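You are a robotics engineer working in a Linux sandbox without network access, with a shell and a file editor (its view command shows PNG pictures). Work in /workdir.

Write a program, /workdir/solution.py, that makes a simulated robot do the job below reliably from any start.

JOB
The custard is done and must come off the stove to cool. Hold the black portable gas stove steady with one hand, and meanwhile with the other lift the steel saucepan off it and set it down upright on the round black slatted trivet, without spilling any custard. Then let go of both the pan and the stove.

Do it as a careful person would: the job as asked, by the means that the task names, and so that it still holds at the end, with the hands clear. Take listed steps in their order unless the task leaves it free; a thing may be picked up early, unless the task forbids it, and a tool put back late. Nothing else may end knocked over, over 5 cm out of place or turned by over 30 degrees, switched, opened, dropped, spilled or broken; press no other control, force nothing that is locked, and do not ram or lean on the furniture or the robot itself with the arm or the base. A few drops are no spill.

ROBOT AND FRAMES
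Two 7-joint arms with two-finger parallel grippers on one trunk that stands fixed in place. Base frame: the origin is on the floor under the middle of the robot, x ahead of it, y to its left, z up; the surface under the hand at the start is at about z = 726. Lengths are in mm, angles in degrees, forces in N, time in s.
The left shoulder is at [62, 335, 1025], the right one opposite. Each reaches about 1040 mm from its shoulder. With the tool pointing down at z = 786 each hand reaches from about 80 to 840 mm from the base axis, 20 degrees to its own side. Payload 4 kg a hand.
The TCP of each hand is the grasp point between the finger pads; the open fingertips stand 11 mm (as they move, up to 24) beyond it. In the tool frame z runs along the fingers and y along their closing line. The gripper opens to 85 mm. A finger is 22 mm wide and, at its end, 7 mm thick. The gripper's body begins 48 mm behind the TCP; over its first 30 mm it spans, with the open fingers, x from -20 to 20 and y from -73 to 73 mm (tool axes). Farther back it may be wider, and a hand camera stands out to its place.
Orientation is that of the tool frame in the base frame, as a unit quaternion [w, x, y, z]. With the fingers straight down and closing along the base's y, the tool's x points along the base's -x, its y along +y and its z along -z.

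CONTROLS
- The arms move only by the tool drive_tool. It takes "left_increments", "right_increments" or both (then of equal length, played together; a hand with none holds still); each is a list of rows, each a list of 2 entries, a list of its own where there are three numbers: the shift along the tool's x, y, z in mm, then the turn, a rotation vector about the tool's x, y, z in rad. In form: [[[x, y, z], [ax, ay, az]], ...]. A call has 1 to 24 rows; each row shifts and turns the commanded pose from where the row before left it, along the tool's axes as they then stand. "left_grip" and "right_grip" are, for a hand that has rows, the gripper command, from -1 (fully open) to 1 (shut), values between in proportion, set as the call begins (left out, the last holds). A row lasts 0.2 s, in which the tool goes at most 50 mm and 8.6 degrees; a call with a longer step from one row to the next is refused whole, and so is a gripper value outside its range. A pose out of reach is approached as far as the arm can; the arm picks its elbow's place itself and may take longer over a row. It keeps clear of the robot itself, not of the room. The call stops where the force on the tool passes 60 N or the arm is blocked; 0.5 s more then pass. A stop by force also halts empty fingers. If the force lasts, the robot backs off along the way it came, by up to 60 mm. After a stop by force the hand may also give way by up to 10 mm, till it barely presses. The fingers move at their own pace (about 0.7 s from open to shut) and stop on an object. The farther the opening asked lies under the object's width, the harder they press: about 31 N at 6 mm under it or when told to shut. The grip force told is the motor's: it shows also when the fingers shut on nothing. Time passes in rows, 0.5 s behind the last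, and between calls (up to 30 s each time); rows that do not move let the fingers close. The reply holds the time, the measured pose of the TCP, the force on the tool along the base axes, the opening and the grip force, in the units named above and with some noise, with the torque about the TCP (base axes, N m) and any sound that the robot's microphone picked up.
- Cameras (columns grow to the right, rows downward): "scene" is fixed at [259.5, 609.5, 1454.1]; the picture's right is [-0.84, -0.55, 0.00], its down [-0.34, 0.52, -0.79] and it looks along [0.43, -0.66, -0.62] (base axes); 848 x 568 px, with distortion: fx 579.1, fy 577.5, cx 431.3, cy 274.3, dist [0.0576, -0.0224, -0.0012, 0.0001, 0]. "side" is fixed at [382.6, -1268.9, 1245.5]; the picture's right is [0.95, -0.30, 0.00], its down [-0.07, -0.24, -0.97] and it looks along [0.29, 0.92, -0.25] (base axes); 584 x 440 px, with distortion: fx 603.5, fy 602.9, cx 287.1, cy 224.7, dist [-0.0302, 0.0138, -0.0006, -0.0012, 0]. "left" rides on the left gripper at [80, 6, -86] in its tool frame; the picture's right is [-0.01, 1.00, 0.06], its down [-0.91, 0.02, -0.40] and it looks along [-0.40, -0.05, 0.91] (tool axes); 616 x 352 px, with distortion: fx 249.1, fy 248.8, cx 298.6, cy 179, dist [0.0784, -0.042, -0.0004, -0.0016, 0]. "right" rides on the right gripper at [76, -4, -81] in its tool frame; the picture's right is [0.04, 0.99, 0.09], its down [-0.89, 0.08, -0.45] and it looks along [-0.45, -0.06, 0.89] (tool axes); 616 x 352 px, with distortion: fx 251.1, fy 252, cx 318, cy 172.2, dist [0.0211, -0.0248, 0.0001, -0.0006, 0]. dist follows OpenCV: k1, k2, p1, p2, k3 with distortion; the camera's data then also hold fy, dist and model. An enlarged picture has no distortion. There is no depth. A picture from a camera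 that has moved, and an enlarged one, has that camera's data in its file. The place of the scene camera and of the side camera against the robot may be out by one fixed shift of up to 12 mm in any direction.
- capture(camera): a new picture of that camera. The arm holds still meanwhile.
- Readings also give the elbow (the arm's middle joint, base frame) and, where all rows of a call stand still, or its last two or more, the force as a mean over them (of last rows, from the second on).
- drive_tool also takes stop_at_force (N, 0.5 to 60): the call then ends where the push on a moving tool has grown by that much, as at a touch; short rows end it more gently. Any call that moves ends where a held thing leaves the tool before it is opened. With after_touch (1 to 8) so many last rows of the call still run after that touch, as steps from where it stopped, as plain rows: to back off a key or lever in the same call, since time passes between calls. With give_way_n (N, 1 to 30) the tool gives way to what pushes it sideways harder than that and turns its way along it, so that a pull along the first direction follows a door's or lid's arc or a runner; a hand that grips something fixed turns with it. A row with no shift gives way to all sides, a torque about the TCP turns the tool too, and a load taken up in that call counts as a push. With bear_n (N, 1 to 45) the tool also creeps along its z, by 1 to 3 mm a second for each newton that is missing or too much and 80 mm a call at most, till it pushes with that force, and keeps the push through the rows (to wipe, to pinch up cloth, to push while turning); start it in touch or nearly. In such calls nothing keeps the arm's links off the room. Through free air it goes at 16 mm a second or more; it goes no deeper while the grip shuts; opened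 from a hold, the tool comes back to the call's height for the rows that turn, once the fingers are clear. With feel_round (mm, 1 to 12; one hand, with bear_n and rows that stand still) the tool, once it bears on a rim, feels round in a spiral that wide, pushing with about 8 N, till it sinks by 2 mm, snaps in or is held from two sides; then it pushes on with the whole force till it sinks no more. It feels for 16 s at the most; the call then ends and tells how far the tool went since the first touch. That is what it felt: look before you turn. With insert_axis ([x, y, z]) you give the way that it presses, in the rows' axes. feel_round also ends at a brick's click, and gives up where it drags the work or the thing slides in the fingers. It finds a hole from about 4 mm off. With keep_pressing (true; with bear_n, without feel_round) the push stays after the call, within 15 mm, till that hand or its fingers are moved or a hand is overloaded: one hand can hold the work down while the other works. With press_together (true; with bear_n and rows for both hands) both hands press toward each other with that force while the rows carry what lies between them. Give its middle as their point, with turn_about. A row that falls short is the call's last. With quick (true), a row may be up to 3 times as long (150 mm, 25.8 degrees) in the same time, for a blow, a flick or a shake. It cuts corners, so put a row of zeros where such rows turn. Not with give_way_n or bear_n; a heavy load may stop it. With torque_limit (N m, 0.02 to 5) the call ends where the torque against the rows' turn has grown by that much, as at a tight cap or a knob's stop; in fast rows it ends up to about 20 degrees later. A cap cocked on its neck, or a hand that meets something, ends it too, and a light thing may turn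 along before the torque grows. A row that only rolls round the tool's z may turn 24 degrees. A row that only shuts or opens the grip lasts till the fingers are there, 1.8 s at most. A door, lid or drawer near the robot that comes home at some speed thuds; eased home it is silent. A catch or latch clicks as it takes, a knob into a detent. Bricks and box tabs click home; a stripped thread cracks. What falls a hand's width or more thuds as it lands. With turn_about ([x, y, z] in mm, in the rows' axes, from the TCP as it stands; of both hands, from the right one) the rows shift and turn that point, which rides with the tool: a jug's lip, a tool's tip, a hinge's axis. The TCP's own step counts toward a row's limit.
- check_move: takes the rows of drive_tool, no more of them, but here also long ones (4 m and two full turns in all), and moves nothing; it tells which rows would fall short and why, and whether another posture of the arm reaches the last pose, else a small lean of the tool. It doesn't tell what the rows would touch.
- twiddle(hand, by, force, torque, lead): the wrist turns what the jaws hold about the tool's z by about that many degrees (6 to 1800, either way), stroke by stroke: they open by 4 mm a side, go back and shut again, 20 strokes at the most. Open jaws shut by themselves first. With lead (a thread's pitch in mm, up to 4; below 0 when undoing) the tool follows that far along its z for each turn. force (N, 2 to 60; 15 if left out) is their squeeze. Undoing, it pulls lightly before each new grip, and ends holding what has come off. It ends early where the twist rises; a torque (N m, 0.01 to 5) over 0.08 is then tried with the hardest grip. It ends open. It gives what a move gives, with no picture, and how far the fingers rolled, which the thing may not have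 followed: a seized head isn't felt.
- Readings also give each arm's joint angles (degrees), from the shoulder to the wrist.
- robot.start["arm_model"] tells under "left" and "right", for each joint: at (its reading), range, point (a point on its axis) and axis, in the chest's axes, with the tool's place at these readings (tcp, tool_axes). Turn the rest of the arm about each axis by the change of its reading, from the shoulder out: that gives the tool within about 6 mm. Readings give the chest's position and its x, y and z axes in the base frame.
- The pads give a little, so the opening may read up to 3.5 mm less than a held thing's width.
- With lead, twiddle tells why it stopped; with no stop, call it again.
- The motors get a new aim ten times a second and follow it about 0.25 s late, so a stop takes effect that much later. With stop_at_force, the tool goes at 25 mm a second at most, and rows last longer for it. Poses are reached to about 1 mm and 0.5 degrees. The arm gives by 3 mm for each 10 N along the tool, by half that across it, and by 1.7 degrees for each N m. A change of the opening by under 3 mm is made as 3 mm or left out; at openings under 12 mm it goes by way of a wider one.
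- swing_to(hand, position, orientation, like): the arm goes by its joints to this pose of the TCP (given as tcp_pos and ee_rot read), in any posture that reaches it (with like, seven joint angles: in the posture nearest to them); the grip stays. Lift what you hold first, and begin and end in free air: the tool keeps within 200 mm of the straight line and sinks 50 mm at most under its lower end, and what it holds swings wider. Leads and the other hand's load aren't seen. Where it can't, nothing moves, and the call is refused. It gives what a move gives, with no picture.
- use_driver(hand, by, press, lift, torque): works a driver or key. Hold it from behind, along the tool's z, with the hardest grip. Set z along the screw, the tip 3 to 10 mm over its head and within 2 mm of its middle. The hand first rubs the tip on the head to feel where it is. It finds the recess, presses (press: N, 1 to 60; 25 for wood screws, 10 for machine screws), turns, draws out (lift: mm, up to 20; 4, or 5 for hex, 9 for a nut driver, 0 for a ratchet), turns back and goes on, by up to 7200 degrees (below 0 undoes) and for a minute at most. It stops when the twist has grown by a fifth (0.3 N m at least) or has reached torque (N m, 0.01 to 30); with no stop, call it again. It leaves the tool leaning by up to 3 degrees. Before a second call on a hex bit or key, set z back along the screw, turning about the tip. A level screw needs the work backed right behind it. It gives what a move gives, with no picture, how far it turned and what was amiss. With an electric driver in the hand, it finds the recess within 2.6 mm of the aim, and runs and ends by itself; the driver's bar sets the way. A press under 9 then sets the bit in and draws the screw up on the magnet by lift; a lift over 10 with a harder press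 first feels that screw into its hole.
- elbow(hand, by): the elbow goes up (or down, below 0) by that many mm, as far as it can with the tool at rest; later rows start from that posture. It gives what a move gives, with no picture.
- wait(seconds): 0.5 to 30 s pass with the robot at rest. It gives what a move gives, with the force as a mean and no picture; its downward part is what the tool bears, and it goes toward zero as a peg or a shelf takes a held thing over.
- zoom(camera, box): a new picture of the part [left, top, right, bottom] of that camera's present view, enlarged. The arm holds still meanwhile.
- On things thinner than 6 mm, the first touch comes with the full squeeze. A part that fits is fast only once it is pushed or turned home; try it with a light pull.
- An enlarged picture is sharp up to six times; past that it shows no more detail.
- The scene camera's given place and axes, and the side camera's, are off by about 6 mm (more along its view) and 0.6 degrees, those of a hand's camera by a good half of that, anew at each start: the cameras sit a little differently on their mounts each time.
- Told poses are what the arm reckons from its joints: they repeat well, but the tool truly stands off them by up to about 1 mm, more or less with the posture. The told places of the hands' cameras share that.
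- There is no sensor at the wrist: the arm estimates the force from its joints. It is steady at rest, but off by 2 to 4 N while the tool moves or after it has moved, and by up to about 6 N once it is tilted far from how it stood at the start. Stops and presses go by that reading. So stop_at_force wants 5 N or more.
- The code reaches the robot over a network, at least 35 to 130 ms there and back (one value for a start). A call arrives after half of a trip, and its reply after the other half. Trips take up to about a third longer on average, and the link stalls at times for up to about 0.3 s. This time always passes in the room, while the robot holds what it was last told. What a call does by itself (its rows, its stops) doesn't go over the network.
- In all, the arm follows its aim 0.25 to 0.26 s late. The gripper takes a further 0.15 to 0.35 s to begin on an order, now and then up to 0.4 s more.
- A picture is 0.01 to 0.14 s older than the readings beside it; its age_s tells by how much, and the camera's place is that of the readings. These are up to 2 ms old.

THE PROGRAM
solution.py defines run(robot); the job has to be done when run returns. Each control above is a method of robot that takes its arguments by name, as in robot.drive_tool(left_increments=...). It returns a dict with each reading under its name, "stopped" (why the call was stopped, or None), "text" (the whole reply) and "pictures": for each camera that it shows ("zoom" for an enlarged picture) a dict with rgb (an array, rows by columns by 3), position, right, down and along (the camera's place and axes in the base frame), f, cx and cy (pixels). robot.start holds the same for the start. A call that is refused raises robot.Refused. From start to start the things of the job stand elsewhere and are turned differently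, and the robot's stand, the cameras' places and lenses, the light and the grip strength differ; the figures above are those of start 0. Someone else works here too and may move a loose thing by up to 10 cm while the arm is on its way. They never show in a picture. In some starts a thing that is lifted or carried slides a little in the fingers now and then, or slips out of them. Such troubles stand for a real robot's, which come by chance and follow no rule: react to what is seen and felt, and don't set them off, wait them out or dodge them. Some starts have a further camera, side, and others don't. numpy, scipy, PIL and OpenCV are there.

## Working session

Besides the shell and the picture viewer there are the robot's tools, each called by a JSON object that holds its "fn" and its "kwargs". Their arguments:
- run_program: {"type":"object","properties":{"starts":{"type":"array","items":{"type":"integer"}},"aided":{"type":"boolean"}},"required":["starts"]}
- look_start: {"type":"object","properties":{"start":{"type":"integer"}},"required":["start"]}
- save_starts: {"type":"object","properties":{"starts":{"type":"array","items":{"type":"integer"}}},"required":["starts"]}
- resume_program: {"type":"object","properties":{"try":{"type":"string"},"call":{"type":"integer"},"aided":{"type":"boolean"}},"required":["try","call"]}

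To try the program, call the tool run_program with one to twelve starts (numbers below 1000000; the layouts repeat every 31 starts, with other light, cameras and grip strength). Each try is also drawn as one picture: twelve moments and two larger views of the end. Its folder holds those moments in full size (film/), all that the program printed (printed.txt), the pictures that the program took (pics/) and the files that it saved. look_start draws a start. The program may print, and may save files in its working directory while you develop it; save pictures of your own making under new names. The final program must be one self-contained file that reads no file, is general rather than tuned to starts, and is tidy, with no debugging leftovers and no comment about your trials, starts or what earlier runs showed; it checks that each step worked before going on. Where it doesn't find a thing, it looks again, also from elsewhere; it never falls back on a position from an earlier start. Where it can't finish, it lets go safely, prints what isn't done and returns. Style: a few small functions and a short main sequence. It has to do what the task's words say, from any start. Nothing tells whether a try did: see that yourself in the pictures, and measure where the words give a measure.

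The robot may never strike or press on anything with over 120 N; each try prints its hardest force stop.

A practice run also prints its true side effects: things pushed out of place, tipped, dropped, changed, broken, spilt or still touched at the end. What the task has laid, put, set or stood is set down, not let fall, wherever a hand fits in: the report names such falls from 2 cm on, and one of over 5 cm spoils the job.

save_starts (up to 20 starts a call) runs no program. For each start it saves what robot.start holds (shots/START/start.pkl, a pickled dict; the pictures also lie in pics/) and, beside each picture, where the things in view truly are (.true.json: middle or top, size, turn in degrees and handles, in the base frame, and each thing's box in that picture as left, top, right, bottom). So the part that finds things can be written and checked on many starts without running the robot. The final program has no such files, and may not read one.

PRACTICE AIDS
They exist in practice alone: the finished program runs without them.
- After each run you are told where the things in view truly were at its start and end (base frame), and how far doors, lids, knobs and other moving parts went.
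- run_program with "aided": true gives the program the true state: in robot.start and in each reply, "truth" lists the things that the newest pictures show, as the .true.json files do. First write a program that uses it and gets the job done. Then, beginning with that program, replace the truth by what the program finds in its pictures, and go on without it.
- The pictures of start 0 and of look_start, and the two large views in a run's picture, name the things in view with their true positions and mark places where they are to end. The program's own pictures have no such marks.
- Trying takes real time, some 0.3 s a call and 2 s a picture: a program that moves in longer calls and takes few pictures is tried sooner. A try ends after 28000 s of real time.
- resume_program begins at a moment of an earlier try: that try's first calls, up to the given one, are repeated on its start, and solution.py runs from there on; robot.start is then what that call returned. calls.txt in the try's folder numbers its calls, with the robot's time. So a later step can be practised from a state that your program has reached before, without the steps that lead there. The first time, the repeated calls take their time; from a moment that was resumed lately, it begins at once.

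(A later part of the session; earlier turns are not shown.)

```bash
cd /workdir; cat > summ.py <<'E'
import json,glob,pickle,sys,os
import numpy as np
for s in sorted(int(x) for x in os.listdir('shots')):
    d=pickle.load(open(f'shots/{s}/start.pkl','rb'))
    th={}
    for f in glob.glob(f'shots/{s}/pics/*.true.json'):
        for t in json.load(open(f))['things']: th[t['name']]=t
    print('==',s,list(d['pictures']),d['left_tcp_pos'],d['right_tcp_pos'],d['left_ee_rot'],d['right_ee_rot'],d['chest position'],'scene',d['pictures']['scene']['position'],d['pictures']['scene']['f'],d['pictures']['scene']['rgb'].shape,d['pictures']['left']['rgb'].shape,d['pictures']['left']['f'])
    for n,t in th.items():
        print('    ',n,{k:v for k,v in t.items() if k not in('name','box','moves','axis')})
E
python3 summ.py; python3 -c "import cv2,scipy,numpy;print(cv2.__version__,scipy.__version__,numpy.__version__)"; python3 -c "import matplotlib"; python3 -c "import torch"; python3 -c "import sklearn"; which gcc
```

```text
== 0 ['scene', 'right', 'left', 'side'] [449.2, 98.2, 1125.8] [395.4, -236.0, 1124.5] [0.0, 0.0, 1.0, 0.0] [0.0, 0.0, 1.0, 0.0] [-0.1, -0.2, 1024.7] scene [ 259.5  609.5 1454.1] 579.1 (568, 848, 3) (352, 616, 3) 249.1
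     portable gas stove {'centre': [770.0, -266.0, 773.0], 'size': [347.0, 280.0, 94.0], 'yaw': -84.0, 'tilt': 0, 'foot_top_z': [726.0, 820.0]}
     saucepan {'centre': [792.0, -147.0, 885.0], 'size': [317.0, 165.0, 105.0], 'yaw': 76.0, 'tilt': 0, 'foot_top_z': [833.0, 938.0], 'handles': [[811.0, -68.0, 923.0]]}
     trivet {'top': [690.0, 260.0, 743.0], 'size': [116.0, 116.0], 'yaw': -141.0}
     cartridge lever {'centre': [627.0, -362.0, 789.0], 'handles': [[623.0, -363.0, 790.0]], 'now': 0.0, 'shut_open': [0.0, 23.0]}
== 1 ['scene', 'right', 'left', 'side'] [377.2, 264.0, 1143.1] [447.3, -603.0, 1086.1] [0.001, -0.002, 1.0, -0.001] [0.0, 0.0, 1.0, 0.0] [-0.1, -0.1, 1024.7] scene [-331.7 1717.9 2222.1] 764.0 (568, 848, 3) (352, 616, 3) 179.1
     portable gas stove {'centre': [825.0, -137.0, 765.0], 'size': [348.0, 281.0, 94.0], 'yaw': -83.0, 'tilt': 0, 'foot_top_z': [718.0, 812.0]}
     saucepan {'centre': [841.0, -33.0, 877.0], 'size': [317.0, 166.0, 105.0], 'yaw': 80.0, 'tilt': 0, 'foot_top_z': [825.0, 930.0], 'handles': [[855.0, 47.0, 915.0]]}
     trivet {'top': [480.0, 514.0, 735.0], 'size': [117.0, 117.0], 'yaw': 112.0}
     whisk {'centre': [474.0, -520.0, 737.0], 'size': [259.0, 55.0, 57.0], 'yaw': -90.0, 'tilt': 19, 'foot_top_z': [690.0, 784.0], 'handles': [[473.0, -455.0, 732.0]]}
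     spoon rest {'centre': [613.0, -566.0, 732.0], 'size': [195.0, 96.0, 28.0], 'yaw': -121.0, 'tilt': 0, 'foot_top_z': [718.0, 746.0]}
     lid {'centre': [717.0, 442.0, 938.0], 'size': [26.0, 26.0, 10.0], 'yaw': -47.0, 'tilt': 0, 'foot_top_z': [933.0, 943.0]}
     bag of plain flour {'centre': [658.0, 251.0, 812.0], 'size': [115.0, 78.0, 188.0], 'yaw': -117.0, 'tilt': 0, 'foot_top_z': [718.0, 906.0]}
== 2 ['scene', 'right', 'left', 'side'] [471.1, 270.0, 1069.4] [428.1, -168.2, 1070.3] [0.0, 0.001, 1.0, 0.0] [0.0, 0.001, 1.0, 0.0] [-0.2, -0.1, 1024.9] scene [ 897.6 -734.3 1421.1] 573.1 (568, 848, 3) (352, 616, 3) 147.1
     portable gas stove {'centre': [821.0, -140.0, 742.0], 'size': [339.0, 274.0, 92.0], 'yaw': -98.0, 'tilt': 0, 'foot_top_z': [696.0, 788.0]}
     saucepan {'centre': [847.0, -54.0, 851.0], 'size': [309.0, 161.0, 102.0], 'yaw': 27.0, 'tilt': 0, 'foot_top_z': [800.0, 902.0], 'handles': [[918.0, -19.0, 888.0]]}
     trivet {'centre': [506.0, 309.0, 704.0], 'size': [167.0, 167.0, 17.0], 'yaw': -26.0, 'tilt': 0, 'foot_top_z': [696.0, 712.0]}
     cartridge lever {'centre': [663.0, -198.0, 757.0], 'handles': [[659.0, -197.0, 758.0]], 'now': 0.0, 'shut_open': [0.0, 22.0]}
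     gas knob {'centre': [661.0, -250.0, 735.0], 'handles': [[655.0, -249.0, 736.0]], 'pivot': [667.0, -251.0, 736.0], 'now': 0.0, 'shut_open': [0.0, 160.0]}
== 3 ['scene', 'right', 'left', 'side'] [466.1, 279.6, 1090.5] [468.3, -572.8, 1112.5] [0.0, 0.0, 1.0, 0.001] [0.0, 0.0, 1.0, 0.0] [0.1, 0.0, 1024.8] scene [1085.4 -819.9 1992.1] 766.6 (568, 848, 3) (352, 616, 3) 247.4
     portable gas stove {'centre': [796.0, -63.0, 769.0], 'size': [343.0, 277.0, 93.0], 'yaw': -88.0, 'tilt': 0, 'foot_top_z': [723.0, 816.0]}
     saucepan {'centre': [821.0, 37.0, 880.0], 'size': [313.0, 163.0, 104.0], 'yaw': 75.0, 'tilt': 0, 'foot_top_z': [828.0, 931.0], 'handles': [[843.0, 115.0, 917.0]]}
     trivet {'centre': [453.0, 507.0, 731.0], 'size': [169.0, 169.0, 17.0], 'yaw': 145.0, 'tilt': 0, 'foot_top_z': [723.0, 740.0]}
     lid {'centre': [655.0, 452.0, 811.0], 'size': [37.0, 37.0, 17.0], 'yaw': 52.0, 'tilt': 0, 'foot_top_z': [803.0, 820.0]}
     whisk {'centre': [472.0, -549.0, 742.0], 'size': [255.0, 54.0, 56.0], 'yaw': -86.0, 'tilt': 19, 'foot_top_z': [695.0, 788.0], 'handles': [[468.0, -485.0, 736.0]]}
     bag of plain flour {'centre': [546.0, -847.0, 815.0], 'size': [114.0, 77.0, 185.0], 'yaw': 137.0, 'tilt': 0, 'foot_top_z': [723.0, 908.0]}
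     vanilla jar {'centre': [655.0, 452.0, 770.0], 'size': [40.0, 40.0, 94.0], 'yaw': 52.0, 'tilt': 0, 'foot_top_z': [723.0, 817.0]}
     spoon rest {'centre': [636.0, -512.0, 737.0], 'size': [216.0, 94.0, 28.0], 'yaw': -114.0, 'tilt': 0, 'foot_top_z': [723.0, 751.0]}
== 4 ['scene', 'right', 'left', 'side'] [498.7, 214.8, 1037.5] [441.0, -129.8, 1107.7] [-0.001, -0.001, 1.0, -0.001] [0.0, -0.001, 1.0, 0.0] [0.1, 0.1, 1024.8] scene [ 260.8  877.2 1447.1] 564.1 (568, 848, 3) (352, 616, 3) 175.1
     portable gas stove {'centre': [738.0, -197.0, 755.0], 'size': [340.0, 274.0, 92.0], 'yaw': -82.0, 'tilt': 0, 'foot_top_z': [709.0, 801.0]}
     saucepan {'centre': [752.0, -95.0, 864.0], 'size': [310.0, 162.0, 103.0], 'yaw': 81.0, 'tilt': 0, 'foot_top_z': [813.0, 916.0], 'handles': [[765.0, -17.0, 901.0]]}
     trivet {'centre': [418.0, 401.0, 717.0], 'size': [167.0, 167.0, 17.0], 'yaw': 96.0, 'tilt': 0, 'foot_top_z': [709.0, 726.0]}
     lid {'centre': [597.0, 179.0, 801.0], 'size': [57.0, 57.0, 13.0], 'yaw': -149.0, 'tilt': 0, 'foot_top_z': [795.0, 808.0]}
     apricot jam jar {'centre': [597.0, 179.0, 757.0], 'size': [67.0, 67.0, 96.0], 'yaw': -149.0, 'tilt': 0, 'foot_top_z': [709.0, 805.0]}
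     cartridge lever {'centre': [602.0, -296.0, 771.0], 'handles': [[598.0, -296.0, 771.0]], 'now': 0.0, 'shut_open': [0.0, 22.0]}
     pan support tray {'centre': [740.0, -165.0, 794.0], 'size': [221.0, 216.0, 46.0], 'yaw': -82.0, 'tilt': 0, 'foot_top_z': [771.0, 817.0]}
     wooden spoon {'centre': [766.0, 342.0, 716.0], 'size': [278.0, 45.0, 15.0], 'yaw': 81.0, 'tilt': 0, 'foot_top_z': [709.0, 723.0], 'handles': [[757.0, 288.0, 715.0]]}
== 5 ['scene', 'right', 'left', 'side'] [420.7, 185.3, 1110.8] [497.5, -219.1, 1061.9] [0.0, 0.0, 1.0, 0.0] [0.001, 0.001, 1.0, 0.0] [-0.0, 0.1, 1024.6] scene [ 766.7 -561.1 1617.5] 530.7 (568, 848, 3) (352, 616, 3) 224.3
     portable gas stove {'centre': [748.0, -151.0, 754.0], 'size': [337.0, 272.0, 91.0], 'yaw': -108.0, 'tilt': 0, 'foot_top_z': [709.0, 800.0]}
     saucepan {'centre': [804.0, -66.0, 863.0], 'size': [307.0, 161.0, 102.0], 'yaw': 55.0, 'tilt': 0, 'foot_top_z': [812.0, 914.0], 'handles': [[849.0, -1.0, 900.0]]}
     trivet {'centre': [571.0, 110.0, 717.0], 'size': [166.0, 166.0, 17.0], 'yaw': 62.0, 'tilt': 0, 'foot_top_z': [709.0, 725.0]}
     cartridge lever {'centre': [583.0, -182.0, 770.0], 'handles': [[579.0, -180.0, 771.0]], 'now': 0.0, 'shut_open': [0.0, 22.0]}
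     gas knob {'centre': [573.0, -232.0, 748.0], 'handles': [[566.0, -230.0, 748.0]], 'pivot': [578.0, -234.0, 748.0], 'now': 0.0, 'shut_open': [0.0, 160.0]}
     cartridge lid {'centre': [710.0, -288.0, 783.0], 'handles': [[634.0, -236.0, 789.0]], 'pivot': [702.0, -314.0, 751.0], 'now': -0.0, 'shut_open': [0.0, 100.0]}
     gas cartridge {'centre': [710.0, -275.0, 754.0], 'size': [61.0, 61.0, 181.0], 'yaw': 72.0, 'tilt': 90, 'foot_top_z': [724.0, 785.0]}
     pan support tray {'centre': [763.0, -123.0, 794.0], 'size': [219.0, 215.0, 46.0], 'yaw': -108.0, 'tilt': 0, 'foot_top_z': [771.0, 817.0]}
== 6 ['scene', 'right', 'left', 'side'] [450.4, 91.6, 1080.2] [466.9, -278.0, 1085.3] [0.0, 0.0, 1.0, -0.001] [0.0, -0.003, 1.0, 0.0] [-0.1, -0.1, 1024.8] scene [ 726.9  480.8 1614.3] 683.5 (568, 848, 3) (352, 616, 3) 136.8
     portable gas stove {'centre': [767.0, -267.0, 783.0], 'size': [355.0, 287.0, 96.0], 'yaw': -106.0, 'tilt': 0, 'foot_top_z': [735.0, 831.0]}
     saucepan {'centre': [824.0, -176.0, 897.0], 'size': [324.0, 169.0, 107.0], 'yaw': 57.0, 'tilt': 0, 'foot_top_z': [844.0, 951.0], 'handles': [[870.0, -107.0, 936.0]]}
     trivet {'centre': [487.0, 80.0, 743.0], 'size': [175.0, 175.0, 18.0], 'yaw': -157.0, 'tilt': 0, 'foot_top_z': [735.0, 752.0]}
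     cartridge lever {'centre': [594.0, -303.0, 799.0], 'handles': [[590.0, -302.0, 800.0]], 'now': 0.0, 'shut_open': [0.0, 23.0]}
     gas knob {'centre': [585.0, -356.0, 776.0], 'handles': [[578.0, -354.0, 777.0]], 'pivot': [591.0, -358.0, 777.0], 'now': 0.0, 'shut_open': [0.0, 160.0]}
     lid {'centre': [703.0, 78.0, 827.0], 'size': [38.0, 38.0, 18.0], 'yaw': 25.0, 'tilt': 0, 'foot_top_z': [818.0, 835.0]}
     vanilla jar {'centre': [703.0, 78.0, 783.0], 'size': [42.0, 42.0, 97.0], 'yaw': 25.0, 'tilt': 0, 'foot_top_z': [735.0, 832.0]}
     cartridge lid {'centre': [731.0, -412.0, 813.0], 'handles': [[649.0, -359.0, 819.0]], 'pivot': [723.0, -439.0, 779.0], 'now': -0.0, 'shut_open': [0.0, 100.0]}
     pan support tray {'centre': [782.0, -237.0, 824.0], 'size': [231.0, 226.0, 49.0], 'yaw': -106.0, 'tilt': 0, 'foot_top_z': [800.0, 848.0]}
     gas cartridge {'centre': [730.0, -398.0, 783.0], 'size': [64.0, 64.0, 191.0], 'yaw': 74.0, 'tilt': 90, 'foot_top_z': [751.0, 815.0]}
== 7 ['scene', 'right', 'left', 'side'] [416.2, 195.4, 1086.2] [330.6, -548.9, 1060.0] [0.0, 0.0, 1.0, 0.0] [0.0, -0.001, 1.0, 0.0] [-0.2, -0.1, 1024.7] scene [ 121.6  953.  1766.4] 698.7 (568, 848, 3) (352, 616, 3) 203.7
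     portable gas stove {'centre': [774.0, -142.0, 738.0], 'size': [338.0, 273.0, 92.0], 'yaw': -101.0, 'tilt': 0, 'foot_top_z': [693.0, 784.0]}
     saucepan {'centre': [820.0, -50.0, 847.0], 'size': [308.0, 161.0, 102.0], 'yaw': 62.0, 'tilt': 0, 'foot_top_z': [796.0, 898.0], 'handles': [[857.0, 20.0, 884.0]]}
     trivet {'centre': [398.0, 380.0, 701.0], 'size': [166.0, 166.0, 17.0], 'yaw': -159.0, 'tilt': 0, 'foot_top_z': [693.0, 709.0]}
     lid {'centre': [687.0, 150.0, 780.0], 'size': [36.0, 36.0, 17.0], 'yaw': 99.0, 'tilt': 0, 'foot_top_z': [772.0, 788.0]}
     milk carton {'centre': [439.0, -733.0, 800.0], 'size': [64.0, 64.0, 215.0], 'yaw': -30.0, 'tilt': 0, 'foot_top_z': [693.0, 908.0]}
     whisk {'centre': [455.0, -473.0, 711.0], 'size': [251.0, 53.0, 55.0], 'yaw': -86.0, 'tilt': 19, 'foot_top_z': [666.0, 757.0], 'handles': [[451.0, -411.0, 706.0]]}
     nutmeg jar {'centre': [687.0, 150.0, 739.0], 'size': [40.0, 40.0, 92.0], 'yaw': 99.0, 'tilt': 0, 'foot_top_z': [693.0, 785.0]}
== 8 ['scene', 'right', 'left', 'side'] [428.0, 167.2, 1130.4] [405.9, -216.1, 1097.5] [0.0, 0.0, 1.0, -0.001] [0.0, 0.0, 1.0, 0.0] [0.1, -0.2, 1024.9] scene [ 642.   628.3 1576.9] 533.4 (568, 848, 3) (352, 616, 3) 178.8
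     portable gas stove {'centre': [705.0, -254.0, 768.0], 'size': [343.0, 277.0, 93.0], 'yaw': -115.0, 'tilt': 0, 'foot_top_z': [721.0, 814.0]}
     saucepan {'centre': [774.0, -175.0, 878.0], 'size': [313.0, 164.0, 104.0], 'yaw': 48.0, 'tilt': 0, 'foot_top_z': [826.0, 930.0], 'handles': [[828.0, -116.0, 916.0]]}
     trivet {'top': [635.0, 270.0, 738.0], 'size': [115.0, 115.0], 'yaw': -69.0}
     cartridge lever {'centre': [535.0, -262.0, 784.0], 'handles': [[531.0, -260.0, 784.0]], 'now': 0.0, 'shut_open': [0.0, 23.0]}
     gas knob {'centre': [518.0, -311.0, 761.0], 'handles': [[512.0, -309.0, 762.0]], 'pivot': [524.0, -314.0, 762.0], 'now': 0.0, 'shut_open': [0.0, 160.0]}
     cartridge lid {'centre': [649.0, -387.0, 797.0], 'handles': [[580.0, -323.0, 803.0]], 'pivot': [638.0, -411.0, 764.0], 'now': -0.0, 'shut_open': [0.0, 100.0]}
     pan support tray {'centre': [724.0, -227.0, 807.0], 'size': [223.0, 219.0, 47.0], 'yaw': -115.0, 'tilt': 0, 'foot_top_z': [784.0, 831.0]}
     gas cartridge {'centre': [650.0, -373.0, 768.0], 'size': [62.0, 62.0, 184.0], 'yaw': 65.0, 'tilt': 90, 'foot_top_z': [737.0, 799.0]}
== 9 ['scene', 'right', 'left', 'side'] [463.6, 284.1, 1071.8] [460.7, -583.9, 1074.1] [0.0, 0.0, 1.0, 0.0] [0.0, 0.0, 1.0, 0.0] [0.1, -0.0, 1024.8] scene [ 105.2 1874.  2164.7] 795.0 (568, 848, 3) (352, 616, 3) 158.3
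     portable gas stove {'centre': [787.0, -60.0, 751.0], 'size': [340.0, 274.0, 92.0], 'yaw': -90.0, 'tilt': 0, 'foot_top_z': [705.0, 797.0]}
     saucepan {'centre': [801.0, 15.0, 860.0], 'size': [310.0, 162.0, 103.0], 'yaw': 45.0, 'tilt': 0, 'foot_top_z': [809.0, 912.0], 'handles': [[858.0, 71.0, 897.0]]}
     trivet {'centre': [422.0, 444.0, 713.0], 'size': [167.0, 167.0, 17.0], 'yaw': 40.0, 'tilt': 0, 'foot_top_z': [705.0, 721.0]}
     lid {'centre': [725.0, 503.0, 827.0], 'size': [25.0, 25.0, 10.0], 'yaw': -124.0, 'tilt': 0, 'foot_top_z': [821.0, 832.0]}
     milk carton {'centre': [638.0, 230.0, 813.0], 'size': [64.0, 64.0, 217.0], 'yaw': 79.0, 'tilt': 0, 'foot_top_z': [705.0, 921.0]}
     whisk {'centre': [437.0, -502.0, 723.0], 'size': [253.0, 54.0, 56.0], 'yaw': -91.0, 'tilt': 19, 'foot_top_z': [678.0, 769.0], 'handles': [[439.0, -439.0, 718.0]]}
     spoon rest {'centre': [594.0, -506.0, 718.0], 'size': [204.0, 85.0, 26.0], 'yaw': -110.0, 'tilt': 0, 'foot_top_z': [705.0, 731.0]}
     dip dish {'centre': [640.0, -688.0, 719.0], 'size': [79.0, 77.0, 28.0], 'yaw': -128.0, 'tilt': 0, 'foot_top_z': [705.0, 733.0]}
     washing-up liquid {'centre': [783.0, 251.0, 809.0], 'size': [73.0, 47.0, 209.0], 'yaw': -150.0, 'tilt': 0, 'foot_top_z': [705.0, 914.0]}
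== 10 ['scene', 'right', 'left', 'side'] [472.1, 372.1, 1124.1] [456.9, -590.3, 1033.8] [0.0, 0.001, 1.0, 0.0] [0.0, -0.001, 1.0, 0.0] [0.0, -0.0, 1024.9] scene [ -34.4  610.7 1471.3] 593.8 (568, 848, 3) (352, 616, 3) 223.9
     portable gas stove {'centre': [798.0, -87.0, 782.0], 'size': [350.0, 282.0, 95.0], 'yaw': -87.0, 'tilt': 0, 'foot_top_z': [735.0, 830.0]}
     saucepan {'centre': [821.0, 16.0, 895.0], 'size': [319.0, 167.0, 106.0], 'yaw': 76.0, 'tilt': 0, 'foot_top_z': [842.0, 948.0], 'handles': [[841.0, 96.0, 933.0]]}
     trivet {'centre': [618.0, 497.0, 743.0], 'size': [172.0, 172.0, 17.0], 'yaw': 120.0, 'tilt': 0, 'foot_top_z': [735.0, 752.0]}
     whisk {'centre': [462.0, -524.0, 754.0], 'size': [260.0, 55.0, 57.0], 'yaw': -89.0, 'tilt': 19, 'foot_top_z': [707.0, 801.0], 'handles': [[461.0, -459.0, 748.0]]}
     spoon rest {'centre': [642.0, -515.0, 749.0], 'size': [216.0, 98.0, 28.0], 'yaw': -118.0, 'tilt': 0, 'foot_top_z': [735.0, 763.0]}
     bag of plain flour {'centre': [739.0, 266.0, 829.0], 'size': [116.0, 78.0, 189.0], 'yaw': -106.0, 'tilt': 0, 'foot_top_z': [735.0, 924.0]}
== 11 ['scene', 'right', 'left', 'side'] [412.4, 202.3, 1101.0] [442.4, -122.7, 1068.1] [-0.002, 0.001, 1.0, 0.0] [0.0, -0.001, 1.0, 0.001] [0.2, 0.1, 1024.8] scene [1023.1 -407.9 1676.3] 488.6 (568, 848, 3) (352, 616, 3) 155.5
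     portable gas stove {'centre': [760.0, -90.0, 785.0], 'size': [355.0, 287.0, 96.0], 'yaw': -104.0, 'tilt': 0, 'foot_top_z': [737.0, 833.0]}
     saucepan {'centre': [813.0, 4.0, 899.0], 'size': [324.0, 169.0, 107.0], 'yaw': 59.0, 'tilt': 0, 'foot_top_z': [846.0, 953.0], 'handles': [[856.0, 75.0, 938.0]]}
     trivet {'centre': [411.0, 257.0, 745.0], 'size': [175.0, 175.0, 18.0], 'yaw': 125.0, 'tilt': 0, 'foot_top_z': [737.0, 754.0]}
     cartridge lever {'centre': [590.0, -133.0, 801.0], 'handles': [[585.0, -132.0, 802.0]], 'now': 0.0, 'shut_open': [0.0, 23.0]}
     gas knob {'centre': [582.0, -187.0, 778.0], 'handles': [[576.0, -185.0, 779.0]], 'pivot': [589.0, -188.0, 779.0], 'now': 0.0, 'shut_open': [0.0, 160.0]}
     cartridge lid {'centre': [731.0, -236.0, 815.0], 'handles': [[647.0, -186.0, 821.0]], 'pivot': [724.0, -264.0, 781.0], 'now': -0.0, 'shut_open': [0.0, 100.0]}
     pan support tray {'centre': [774.0, -59.0, 826.0], 'size': [231.0, 226.0, 49.0], 'yaw': -104.0, 'tilt': 0, 'foot_top_z': [802.0, 850.0]}
     gas cartridge {'centre': [729.0, -222.0, 785.0], 'size': [64.0, 64.0, 191.0], 'yaw': 76.0, 'tilt': 90, 'foot_top_z': [753.0, 817.0]}
== 12 ['scene', 'right', 'left', 'side'] [430.4, 160.3, 1144.8] [506.8, -194.7, 1050.2] [0.003, 0.003, 1.0, 0.0] [0.0, 0.0, 1.0, 0.0] [-0.1, 0.0, 1024.9] scene [ 549.2  763.3 1476.5] 704.2 (568, 848, 3) (352, 616, 3) 200.4
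     portable gas stove {'centre': [845.0, -142.0, 768.0], 'size': [345.0, 278.0, 93.0], 'yaw': -90.0, 'tilt': 0, 'foot_top_z': [721.0, 814.0]}
     saucepan {'centre': [874.0, -42.0, 879.0], 'size': [314.0, 164.0, 104.0], 'yaw': 72.0, 'tilt': 0, 'foot_top_z': [827.0, 931.0], 'handles': [[898.0, 35.0, 916.0]]}
     trivet {'centre': [455.0, 223.0, 729.0], 'size': [170.0, 170.0, 17.0], 'yaw': 18.0, 'tilt': 0, 'foot_top_z': [721.0, 738.0]}
     cartridge lever {'centre': [693.0, -221.0, 784.0], 'handles': [[689.0, -221.0, 784.0]], 'now': 0.0, 'shut_open': [0.0, 23.0]}
     gas knob {'centre': [698.0, -273.0, 761.0], 'handles': [[692.0, -273.0, 762.0]], 'pivot': [704.0, -273.0, 762.0], 'now': 0.0, 'shut_open': [0.0, 160.0]}
     whisk {'centre': [491.0, -529.0, 740.0], 'size': [256.0, 55.0, 56.0], 'yaw': -90.0, 'tilt': 19, 'foot_top_z': [694.0, 787.0], 'handles': [[492.0, -466.0, 734.0]]}
     pan support tray {'centre': [851.0, -110.0, 808.0], 'size': [224.0, 220.0, 47.0], 'yaw': -90.0, 'tilt': 0, 'foot_top_z': [784.0, 831.0]}
     cartridge lid {'centre': [850.0, -287.0, 797.0], 'handles': [[759.0, -258.0, 803.0]], 'pivot': [849.0, -314.0, 764.0], 'now': -0.0, 'shut_open': [0.0, 100.0]}
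== 13 ['scene', 'right', 'left', 'side'] [440.3, 133.3, 1055.1] [484.4, -246.0, 1042.7] [0.001, -0.002, 1.0, 0.0] [0.0, 0.0, 1.0, 0.0] [-0.1, 0.0, 1024.7] scene [ 934.5  771.9 1837.6] 787.1 (568, 848, 3) (352, 616, 3) 166.6
     portable gas stove {'centre': [788.0, -274.0, 755.0], 'size': [340.0, 274.0, 92.0], 'yaw': -77.0, 'tilt': 0, 'foot_top_z': [709.0, 801.0]}
     saucepan {'centre': [793.0, -172.0, 864.0], 'size': [310.0, 162.0, 103.0], 'yaw': 86.0, 'tilt': 0, 'foot_top_z': [813.0, 916.0], 'handles': [[799.0, -92.0, 902.0]]}
     trivet {'centre': [505.0, 173.0, 717.0], 'size': [167.0, 167.0, 17.0], 'yaw': 93.0, 'tilt': 0, 'foot_top_z': [709.0, 726.0]}
     cartridge lever {'centre': [661.0, -385.0, 771.0], 'handles': [[656.0, -386.0, 771.0]], 'now': 0.0, 'shut_open': [0.0, 22.0]}
     pan support tray {'centre': [787.0, -242.0, 794.0], 'size': [221.0, 217.0, 47.0], 'yaw': -77.0, 'tilt': 0, 'foot_top_z': [771.0, 818.0]}
     gas knob {'centre': [677.0, -434.0, 749.0], 'handles': [[671.0, -435.0, 749.0]], 'pivot': [683.0, -433.0, 749.0], 'now': 0.0, 'shut_open': [0.0, 160.0]}
     lid {'centre': [765.0, 79.0, 797.0], 'size': [36.0, 36.0, 17.0], 'yaw': 39.0, 'tilt': 0, 'foot_top_z': [788.0, 805.0]}
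     vanilla jar {'centre': [765.0, 79.0, 755.0], 'size': [40.0, 40.0, 93.0], 'yaw': 39.0, 'tilt': 0, 'foot_top_z': [709.0, 802.0]}
== 14 ['scene', 'right', 'left', 'side'] [348.5, 141.1, 1161.8] [423.1, -180.3, 1083.5] [0.0, 0.0, 1.0, -0.001] [0.001, 0.0, 1.0, 0.0] [-0.1, 0.0, 1024.9] scene [ 421.8  810.1 1596.3] 588.7 (568, 848, 3) (352, 616, 3) 136.2
     portable gas stove {'centre': [766.0, -164.0, 788.0], 'size': [353.0, 285.0, 96.0], 'yaw': -91.0, 'tilt': 0, 'foot_top_z': [741.0, 836.0]}
     saucepan {'centre': [796.0, -62.0, 902.0], 'size': [321.0, 168.0, 107.0], 'yaw': 72.0, 'tilt': 0, 'foot_top_z': [849.0, 955.0], 'handles': [[822.0, 17.0, 941.0]]}
     trivet {'top': [391.0, 367.0, 758.0], 'size': [118.0, 118.0], 'yaw': 74.0}
     cartridge lever {'centre': [611.0, -244.0, 805.0], 'handles': [[606.0, -244.0, 805.0]], 'now': 0.0, 'shut_open': [0.0, 23.0]}
     gas knob {'centre': [616.0, -298.0, 782.0], 'handles': [[609.0, -298.0, 782.0]], 'pivot': [622.0, -298.0, 782.0], 'now': 0.0, 'shut_open': [0.0, 160.0]}
     pan support tray {'centre': [773.0, -131.0, 829.0], 'size': [229.0, 225.0, 48.0], 'yaw': -91.0, 'tilt': 0, 'foot_top_z': [805.0, 854.0]}
== 15 ['scene', 'right', 'left', 'side'] [526.5, 244.7, 1024.6] [482.9, -251.1, 1065.1] [0.001, 0.0, 1.0, 0.0] [0.001, 0.001, 1.0, -0.001] [-0.0, -0.0, 1024.7] scene [ 396.5  703.2 1393.5] 684.1 (568, 848, 3) (352, 616, 3) 173.9
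     portable gas stove {'centre': [783.0, -147.0, 738.0], 'size': [337.0, 272.0, 91.0], 'yaw': -104.0, 'tilt': 0, 'foot_top_z': [692.0, 784.0]}
     saucepan {'centre': [833.0, -58.0, 847.0], 'size': [307.0, 161.0, 102.0], 'yaw': 59.0, 'tilt': 0, 'foot_top_z': [796.0, 898.0], 'handles': [[874.0, 9.0, 884.0]]}
     trivet {'centre': [442.0, 142.0, 701.0], 'size': [166.0, 166.0, 17.0], 'yaw': 20.0, 'tilt': 0, 'foot_top_z': [692.0, 709.0]}
     cartridge lever {'centre': [620.0, -187.0, 754.0], 'handles': [[616.0, -186.0, 754.0]], 'now': 0.0, 'shut_open': [0.0, 22.0]}
     lid {'centre': [611.0, -520.0, 780.0], 'size': [36.0, 36.0, 17.0], 'yaw': 49.0, 'tilt': 0, 'foot_top_z': [771.0, 788.0]}
     gas knob {'centre': [613.0, -238.0, 732.0], 'handles': [[607.0, -236.0, 732.0]], 'pivot': [619.0, -239.0, 732.0], 'now': 0.0, 'shut_open': [0.0, 160.0]}
     dried yeast jar {'centre': [767.0, 171.0, 739.0], 'size': [40.0, 40.0, 92.0], 'yaw': 111.0, 'tilt': 0, 'foot_top_z': [692.0, 785.0]}
     cartridge lid {'centre': [754.0, -286.0, 767.0], 'handles': [[674.0, -238.0, 773.0]], 'pivot': [747.0, -312.0, 735.0], 'now': -0.0, 'shut_open': [0.0, 100.0]}
     whisk {'centre': [462.0, -500.0, 711.0], 'size': [251.0, 53.0, 55.0], 'yaw': -86.0, 'tilt': 19, 'foot_top_z': [665.0, 757.0], 'handles': [[458.0, -437.0, 705.0]]}
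     gas cartridge {'centre': [752.0, -273.0, 738.0], 'size': [61.0, 61.0, 181.0], 'yaw': 76.0, 'tilt': 90, 'foot_top_z': [708.0, 769.0]}
     vanilla jar {'centre': [611.0, -520.0, 739.0], 'size': [40.0, 40.0, 92.0], 'yaw': 49.0, 'tilt': 0, 'foot_top_z': [692.0, 785.0]}
     wooden spoon {'centre': [778.0, 414.0, 700.0], 'size': [276.0, 44.0, 14.0], 'yaw': 106.0, 'tilt': 0, 'foot_top_z': [692.0, 707.0], 'handles': [[792.0, 361.0, 698.0]]}
== 16 ['scene', 'right', 'left', 'side'] [388.8, 245.2, 1137.9] [436.4, -143.8, 1127.5] [-0.002, 0.001, 1.0, 0.0] [0.0, 0.0, 1.0, 0.001] [0.1, -0.1, 1024.8] scene [ 183.6  910.2 1808.9] 757.3 (568, 848, 3) (352, 616, 3) 212.5
     portable gas stove {'centre': [791.0, -137.0, 790.0], 'size': [356.0, 287.0, 96.0], 'yaw': -98.0, 'tilt': 0, 'foot_top_z': [742.0, 838.0]}
     saucepan {'centre': [834.0, -38.0, 904.0], 'size': [324.0, 169.0, 108.0], 'yaw': 65.0, 'tilt': 0, 'foot_top_z': [851.0, 958.0], 'handles': [[868.0, 38.0, 943.0]]}
     trivet {'centre': [529.0, 344.0, 750.0], 'size': [175.0, 175.0, 18.0], 'yaw': 105.0, 'tilt': 0, 'foot_top_z': [742.0, 759.0]}
     cartridge lever {'centre': [626.0, -198.0, 806.0], 'handles': [[621.0, -198.0, 807.0]], 'now': 0.0, 'shut_open': [0.0, 23.0]}
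     gas knob {'centre': [624.0, -252.0, 783.0], 'handles': [[618.0, -252.0, 784.0]], 'pivot': [631.0, -253.0, 784.0], 'now': 0.0, 'shut_open': [0.0, 160.0]}
== 17 ['scene', 'right', 'left', 'side'] [441.1, 127.3, 1128.3] [406.3, -215.4, 1149.0] [0.0, 0.0, 1.0, -0.001] [0.001, 0.0, 1.0, 0.001] [0.0, 0.1, 1024.7] scene [ 577.1  667.  1585.2] 761.8 (568, 848, 3) (352, 616, 3) 148.6
     portable gas stove {'centre': [830.0, -148.0, 780.0], 'size': [354.0, 286.0, 96.0], 'yaw': -75.0, 'tilt': 0, 'foot_top_z': [732.0, 828.0]}
     saucepan {'centre': [832.0, -41.0, 894.0], 'size': [322.0, 168.0, 107.0], 'yaw': 87.0, 'tilt': 0, 'foot_top_z': [841.0, 948.0], 'handles': [[836.0, 41.0, 933.0]]}
     trivet {'centre': [436.0, 171.0, 741.0], 'size': [174.0, 174.0, 17.0], 'yaw': 170.0, 'tilt': 0, 'foot_top_z': [732.0, 750.0]}
== 18 ['scene', 'right', 'left', 'side'] [451.8, 85.7, 1058.9] [489.8, -341.9, 1061.0] [0.0, 0.0, 1.0, 0.0] [0.0, 0.001, 1.0, 0.0] [-0.0, -0.0, 1024.8] scene [ 692.4  580.  1631.2] 665.4 (568, 848, 3) (352, 616, 3) 174.7
     portable gas stove {'centre': [757.0, -310.0, 779.0], 'size': [350.0, 283.0, 95.0], 'yaw': -114.0, 'tilt': 0, 'foot_top_z': [731.0, 826.0]}
     saucepan {'centre': [825.0, -229.0, 892.0], 'size': [319.0, 167.0, 106.0], 'yaw': 48.0, 'tilt': 0, 'foot_top_z': [839.0, 945.0], 'handles': [[879.0, -167.0, 930.0]]}
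     trivet {'centre': [470.0, 203.0, 740.0], 'size': [173.0, 173.0, 17.0], 'yaw': 87.0, 'tilt': 0, 'foot_top_z': [731.0, 749.0]}
     cartridge lever {'centre': [583.0, -321.0, 795.0], 'handles': [[579.0, -319.0, 796.0]], 'now': 0.0, 'shut_open': [0.0, 23.0]}
     gas knob {'centre': [567.0, -371.0, 772.0], 'handles': [[560.0, -369.0, 773.0]], 'pivot': [572.0, -374.0, 773.0], 'now': 0.0, 'shut_open': [0.0, 160.0]}
     caster sugar bag {'centre': [616.0, 14.0, 802.0], 'size': [88.0, 62.0, 141.0], 'yaw': 116.0, 'tilt': 0, 'foot_top_z': [731.0, 872.0]}
     cartridge lid {'centre': [702.0, -447.0, 809.0], 'handles': [[629.0, -383.0, 815.0]], 'pivot': [690.0, -472.0, 776.0], 'now': -0.0, 'shut_open': [0.0, 100.0]}
     gas cartridge {'centre': [702.0, -433.0, 779.0], 'size': [63.0, 63.0, 188.0], 'yaw': 66.0, 'tilt': 90, 'foot_top_z': [747.0, 810.0]}
     pan support tray {'centre': [776.0, -283.0, 820.0], 'size': [227.0, 223.0, 48.0], 'yaw': -114.0, 'tilt': 0, 'foot_top_z': [796.0, 844.0]}
     whisk {'centre': [399.0, -655.0, 751.0], 'size': [261.0, 55.0, 57.0], 'yaw': -98.0, 'tilt': 19, 'foot_top_z': [704.0, 798.0], 'handles': [[408.0, -591.0, 745.0]]}
== 19 ['scene', 'right', 'left', 'side'] [430.7, 161.6, 1101.5] [429.2, -165.1, 1093.8] [0.0, 0.0, 1.0, 0.0] [0.001, 0.0, 1.0, 0.0] [0.1, -0.1, 1024.8] scene [ 449.9 -712.3 1490.2] 787.1 (568, 848, 3) (352, 616, 3) 193.0
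     portable gas stove {'centre': [854.0, -175.0, 764.0], 'size': [342.0, 277.0, 93.0], 'yaw': -72.0, 'tilt': 0, 'foot_top_z': [718.0, 811.0]}
     saucepan {'centre': [865.0, -81.0, 875.0], 'size': [312.0, 163.0, 104.0], 'yaw': 84.0, 'tilt': 0, 'foot_top_z': [823.0, 926.0], 'handles': [[873.0, -1.0, 912.0]]}
     trivet {'top': [703.0, 251.0, 735.0], 'size': [115.0, 115.0], 'yaw': 110.0}
4.12.0 1.16.1 2.3.5Traceback (most recent call last):
  File "<string>", line 1, in <module>
    import matplotlib
ModuleNotFoundError: No module named 'matplotlib'
Traceback (most recent call last):
  File "<string>", line 1, in <module>
    import torch
ModuleNotFoundError: No module named 'torch'
Traceback (most recent call last):
  File "<string>", line 1, in <module>
    import sklearn
ModuleNotFoundError: No module named 'sklearn'
which: no gcc in (/usr/local/sbin:/usr/local/bin:/usr/sbin:/usr/bin:/sbin:/bin)
```

```bash
cd /workdir; mkdir -p v; cat > mont.py <<'E'
import cv2,numpy as np,sys
def montage(ims,cols,w,h):
    out=[]
    for name,im in ims:
        s=min(w/im.shape[1],h/im.shape[0])
        r=cv2.resize(im,None,fx=s,fy=s,interpolation=cv2.INTER_AREA if s<1 else cv2.INTER_CUBIC)
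        c=np.zeros((h,w,3),np.uint8); c[:r.shape[0],:r.shape[1]]=r[:h,:w]
        cv2.putText(c,str(name),(5,20),0,0.6,(0,255,255),2); out.append(c)
    while len(out)%cols: out.append(np.zeros((h,w,3),np.uint8))
    return np.vstack([np.hstack(out[i:i+cols]) for i in range(0,len(out),cols)])
if __name__=='__main__':
    cam=sys.argv[1]; ss=sys.argv[3:]
    cv2.imwrite(sys.argv[2],montage([(s,cv2.imread(f'shots/{s}/pics/000_{cam}.png')) for s in ss],3,660,440))
E
python3 mont.py scene v/a.png 1 2 3 4 5 6 7 8 9; python3 mont.py scene v/b.png 10 11 12 13 14 15 16 17 18
```

```text
(no output)
```

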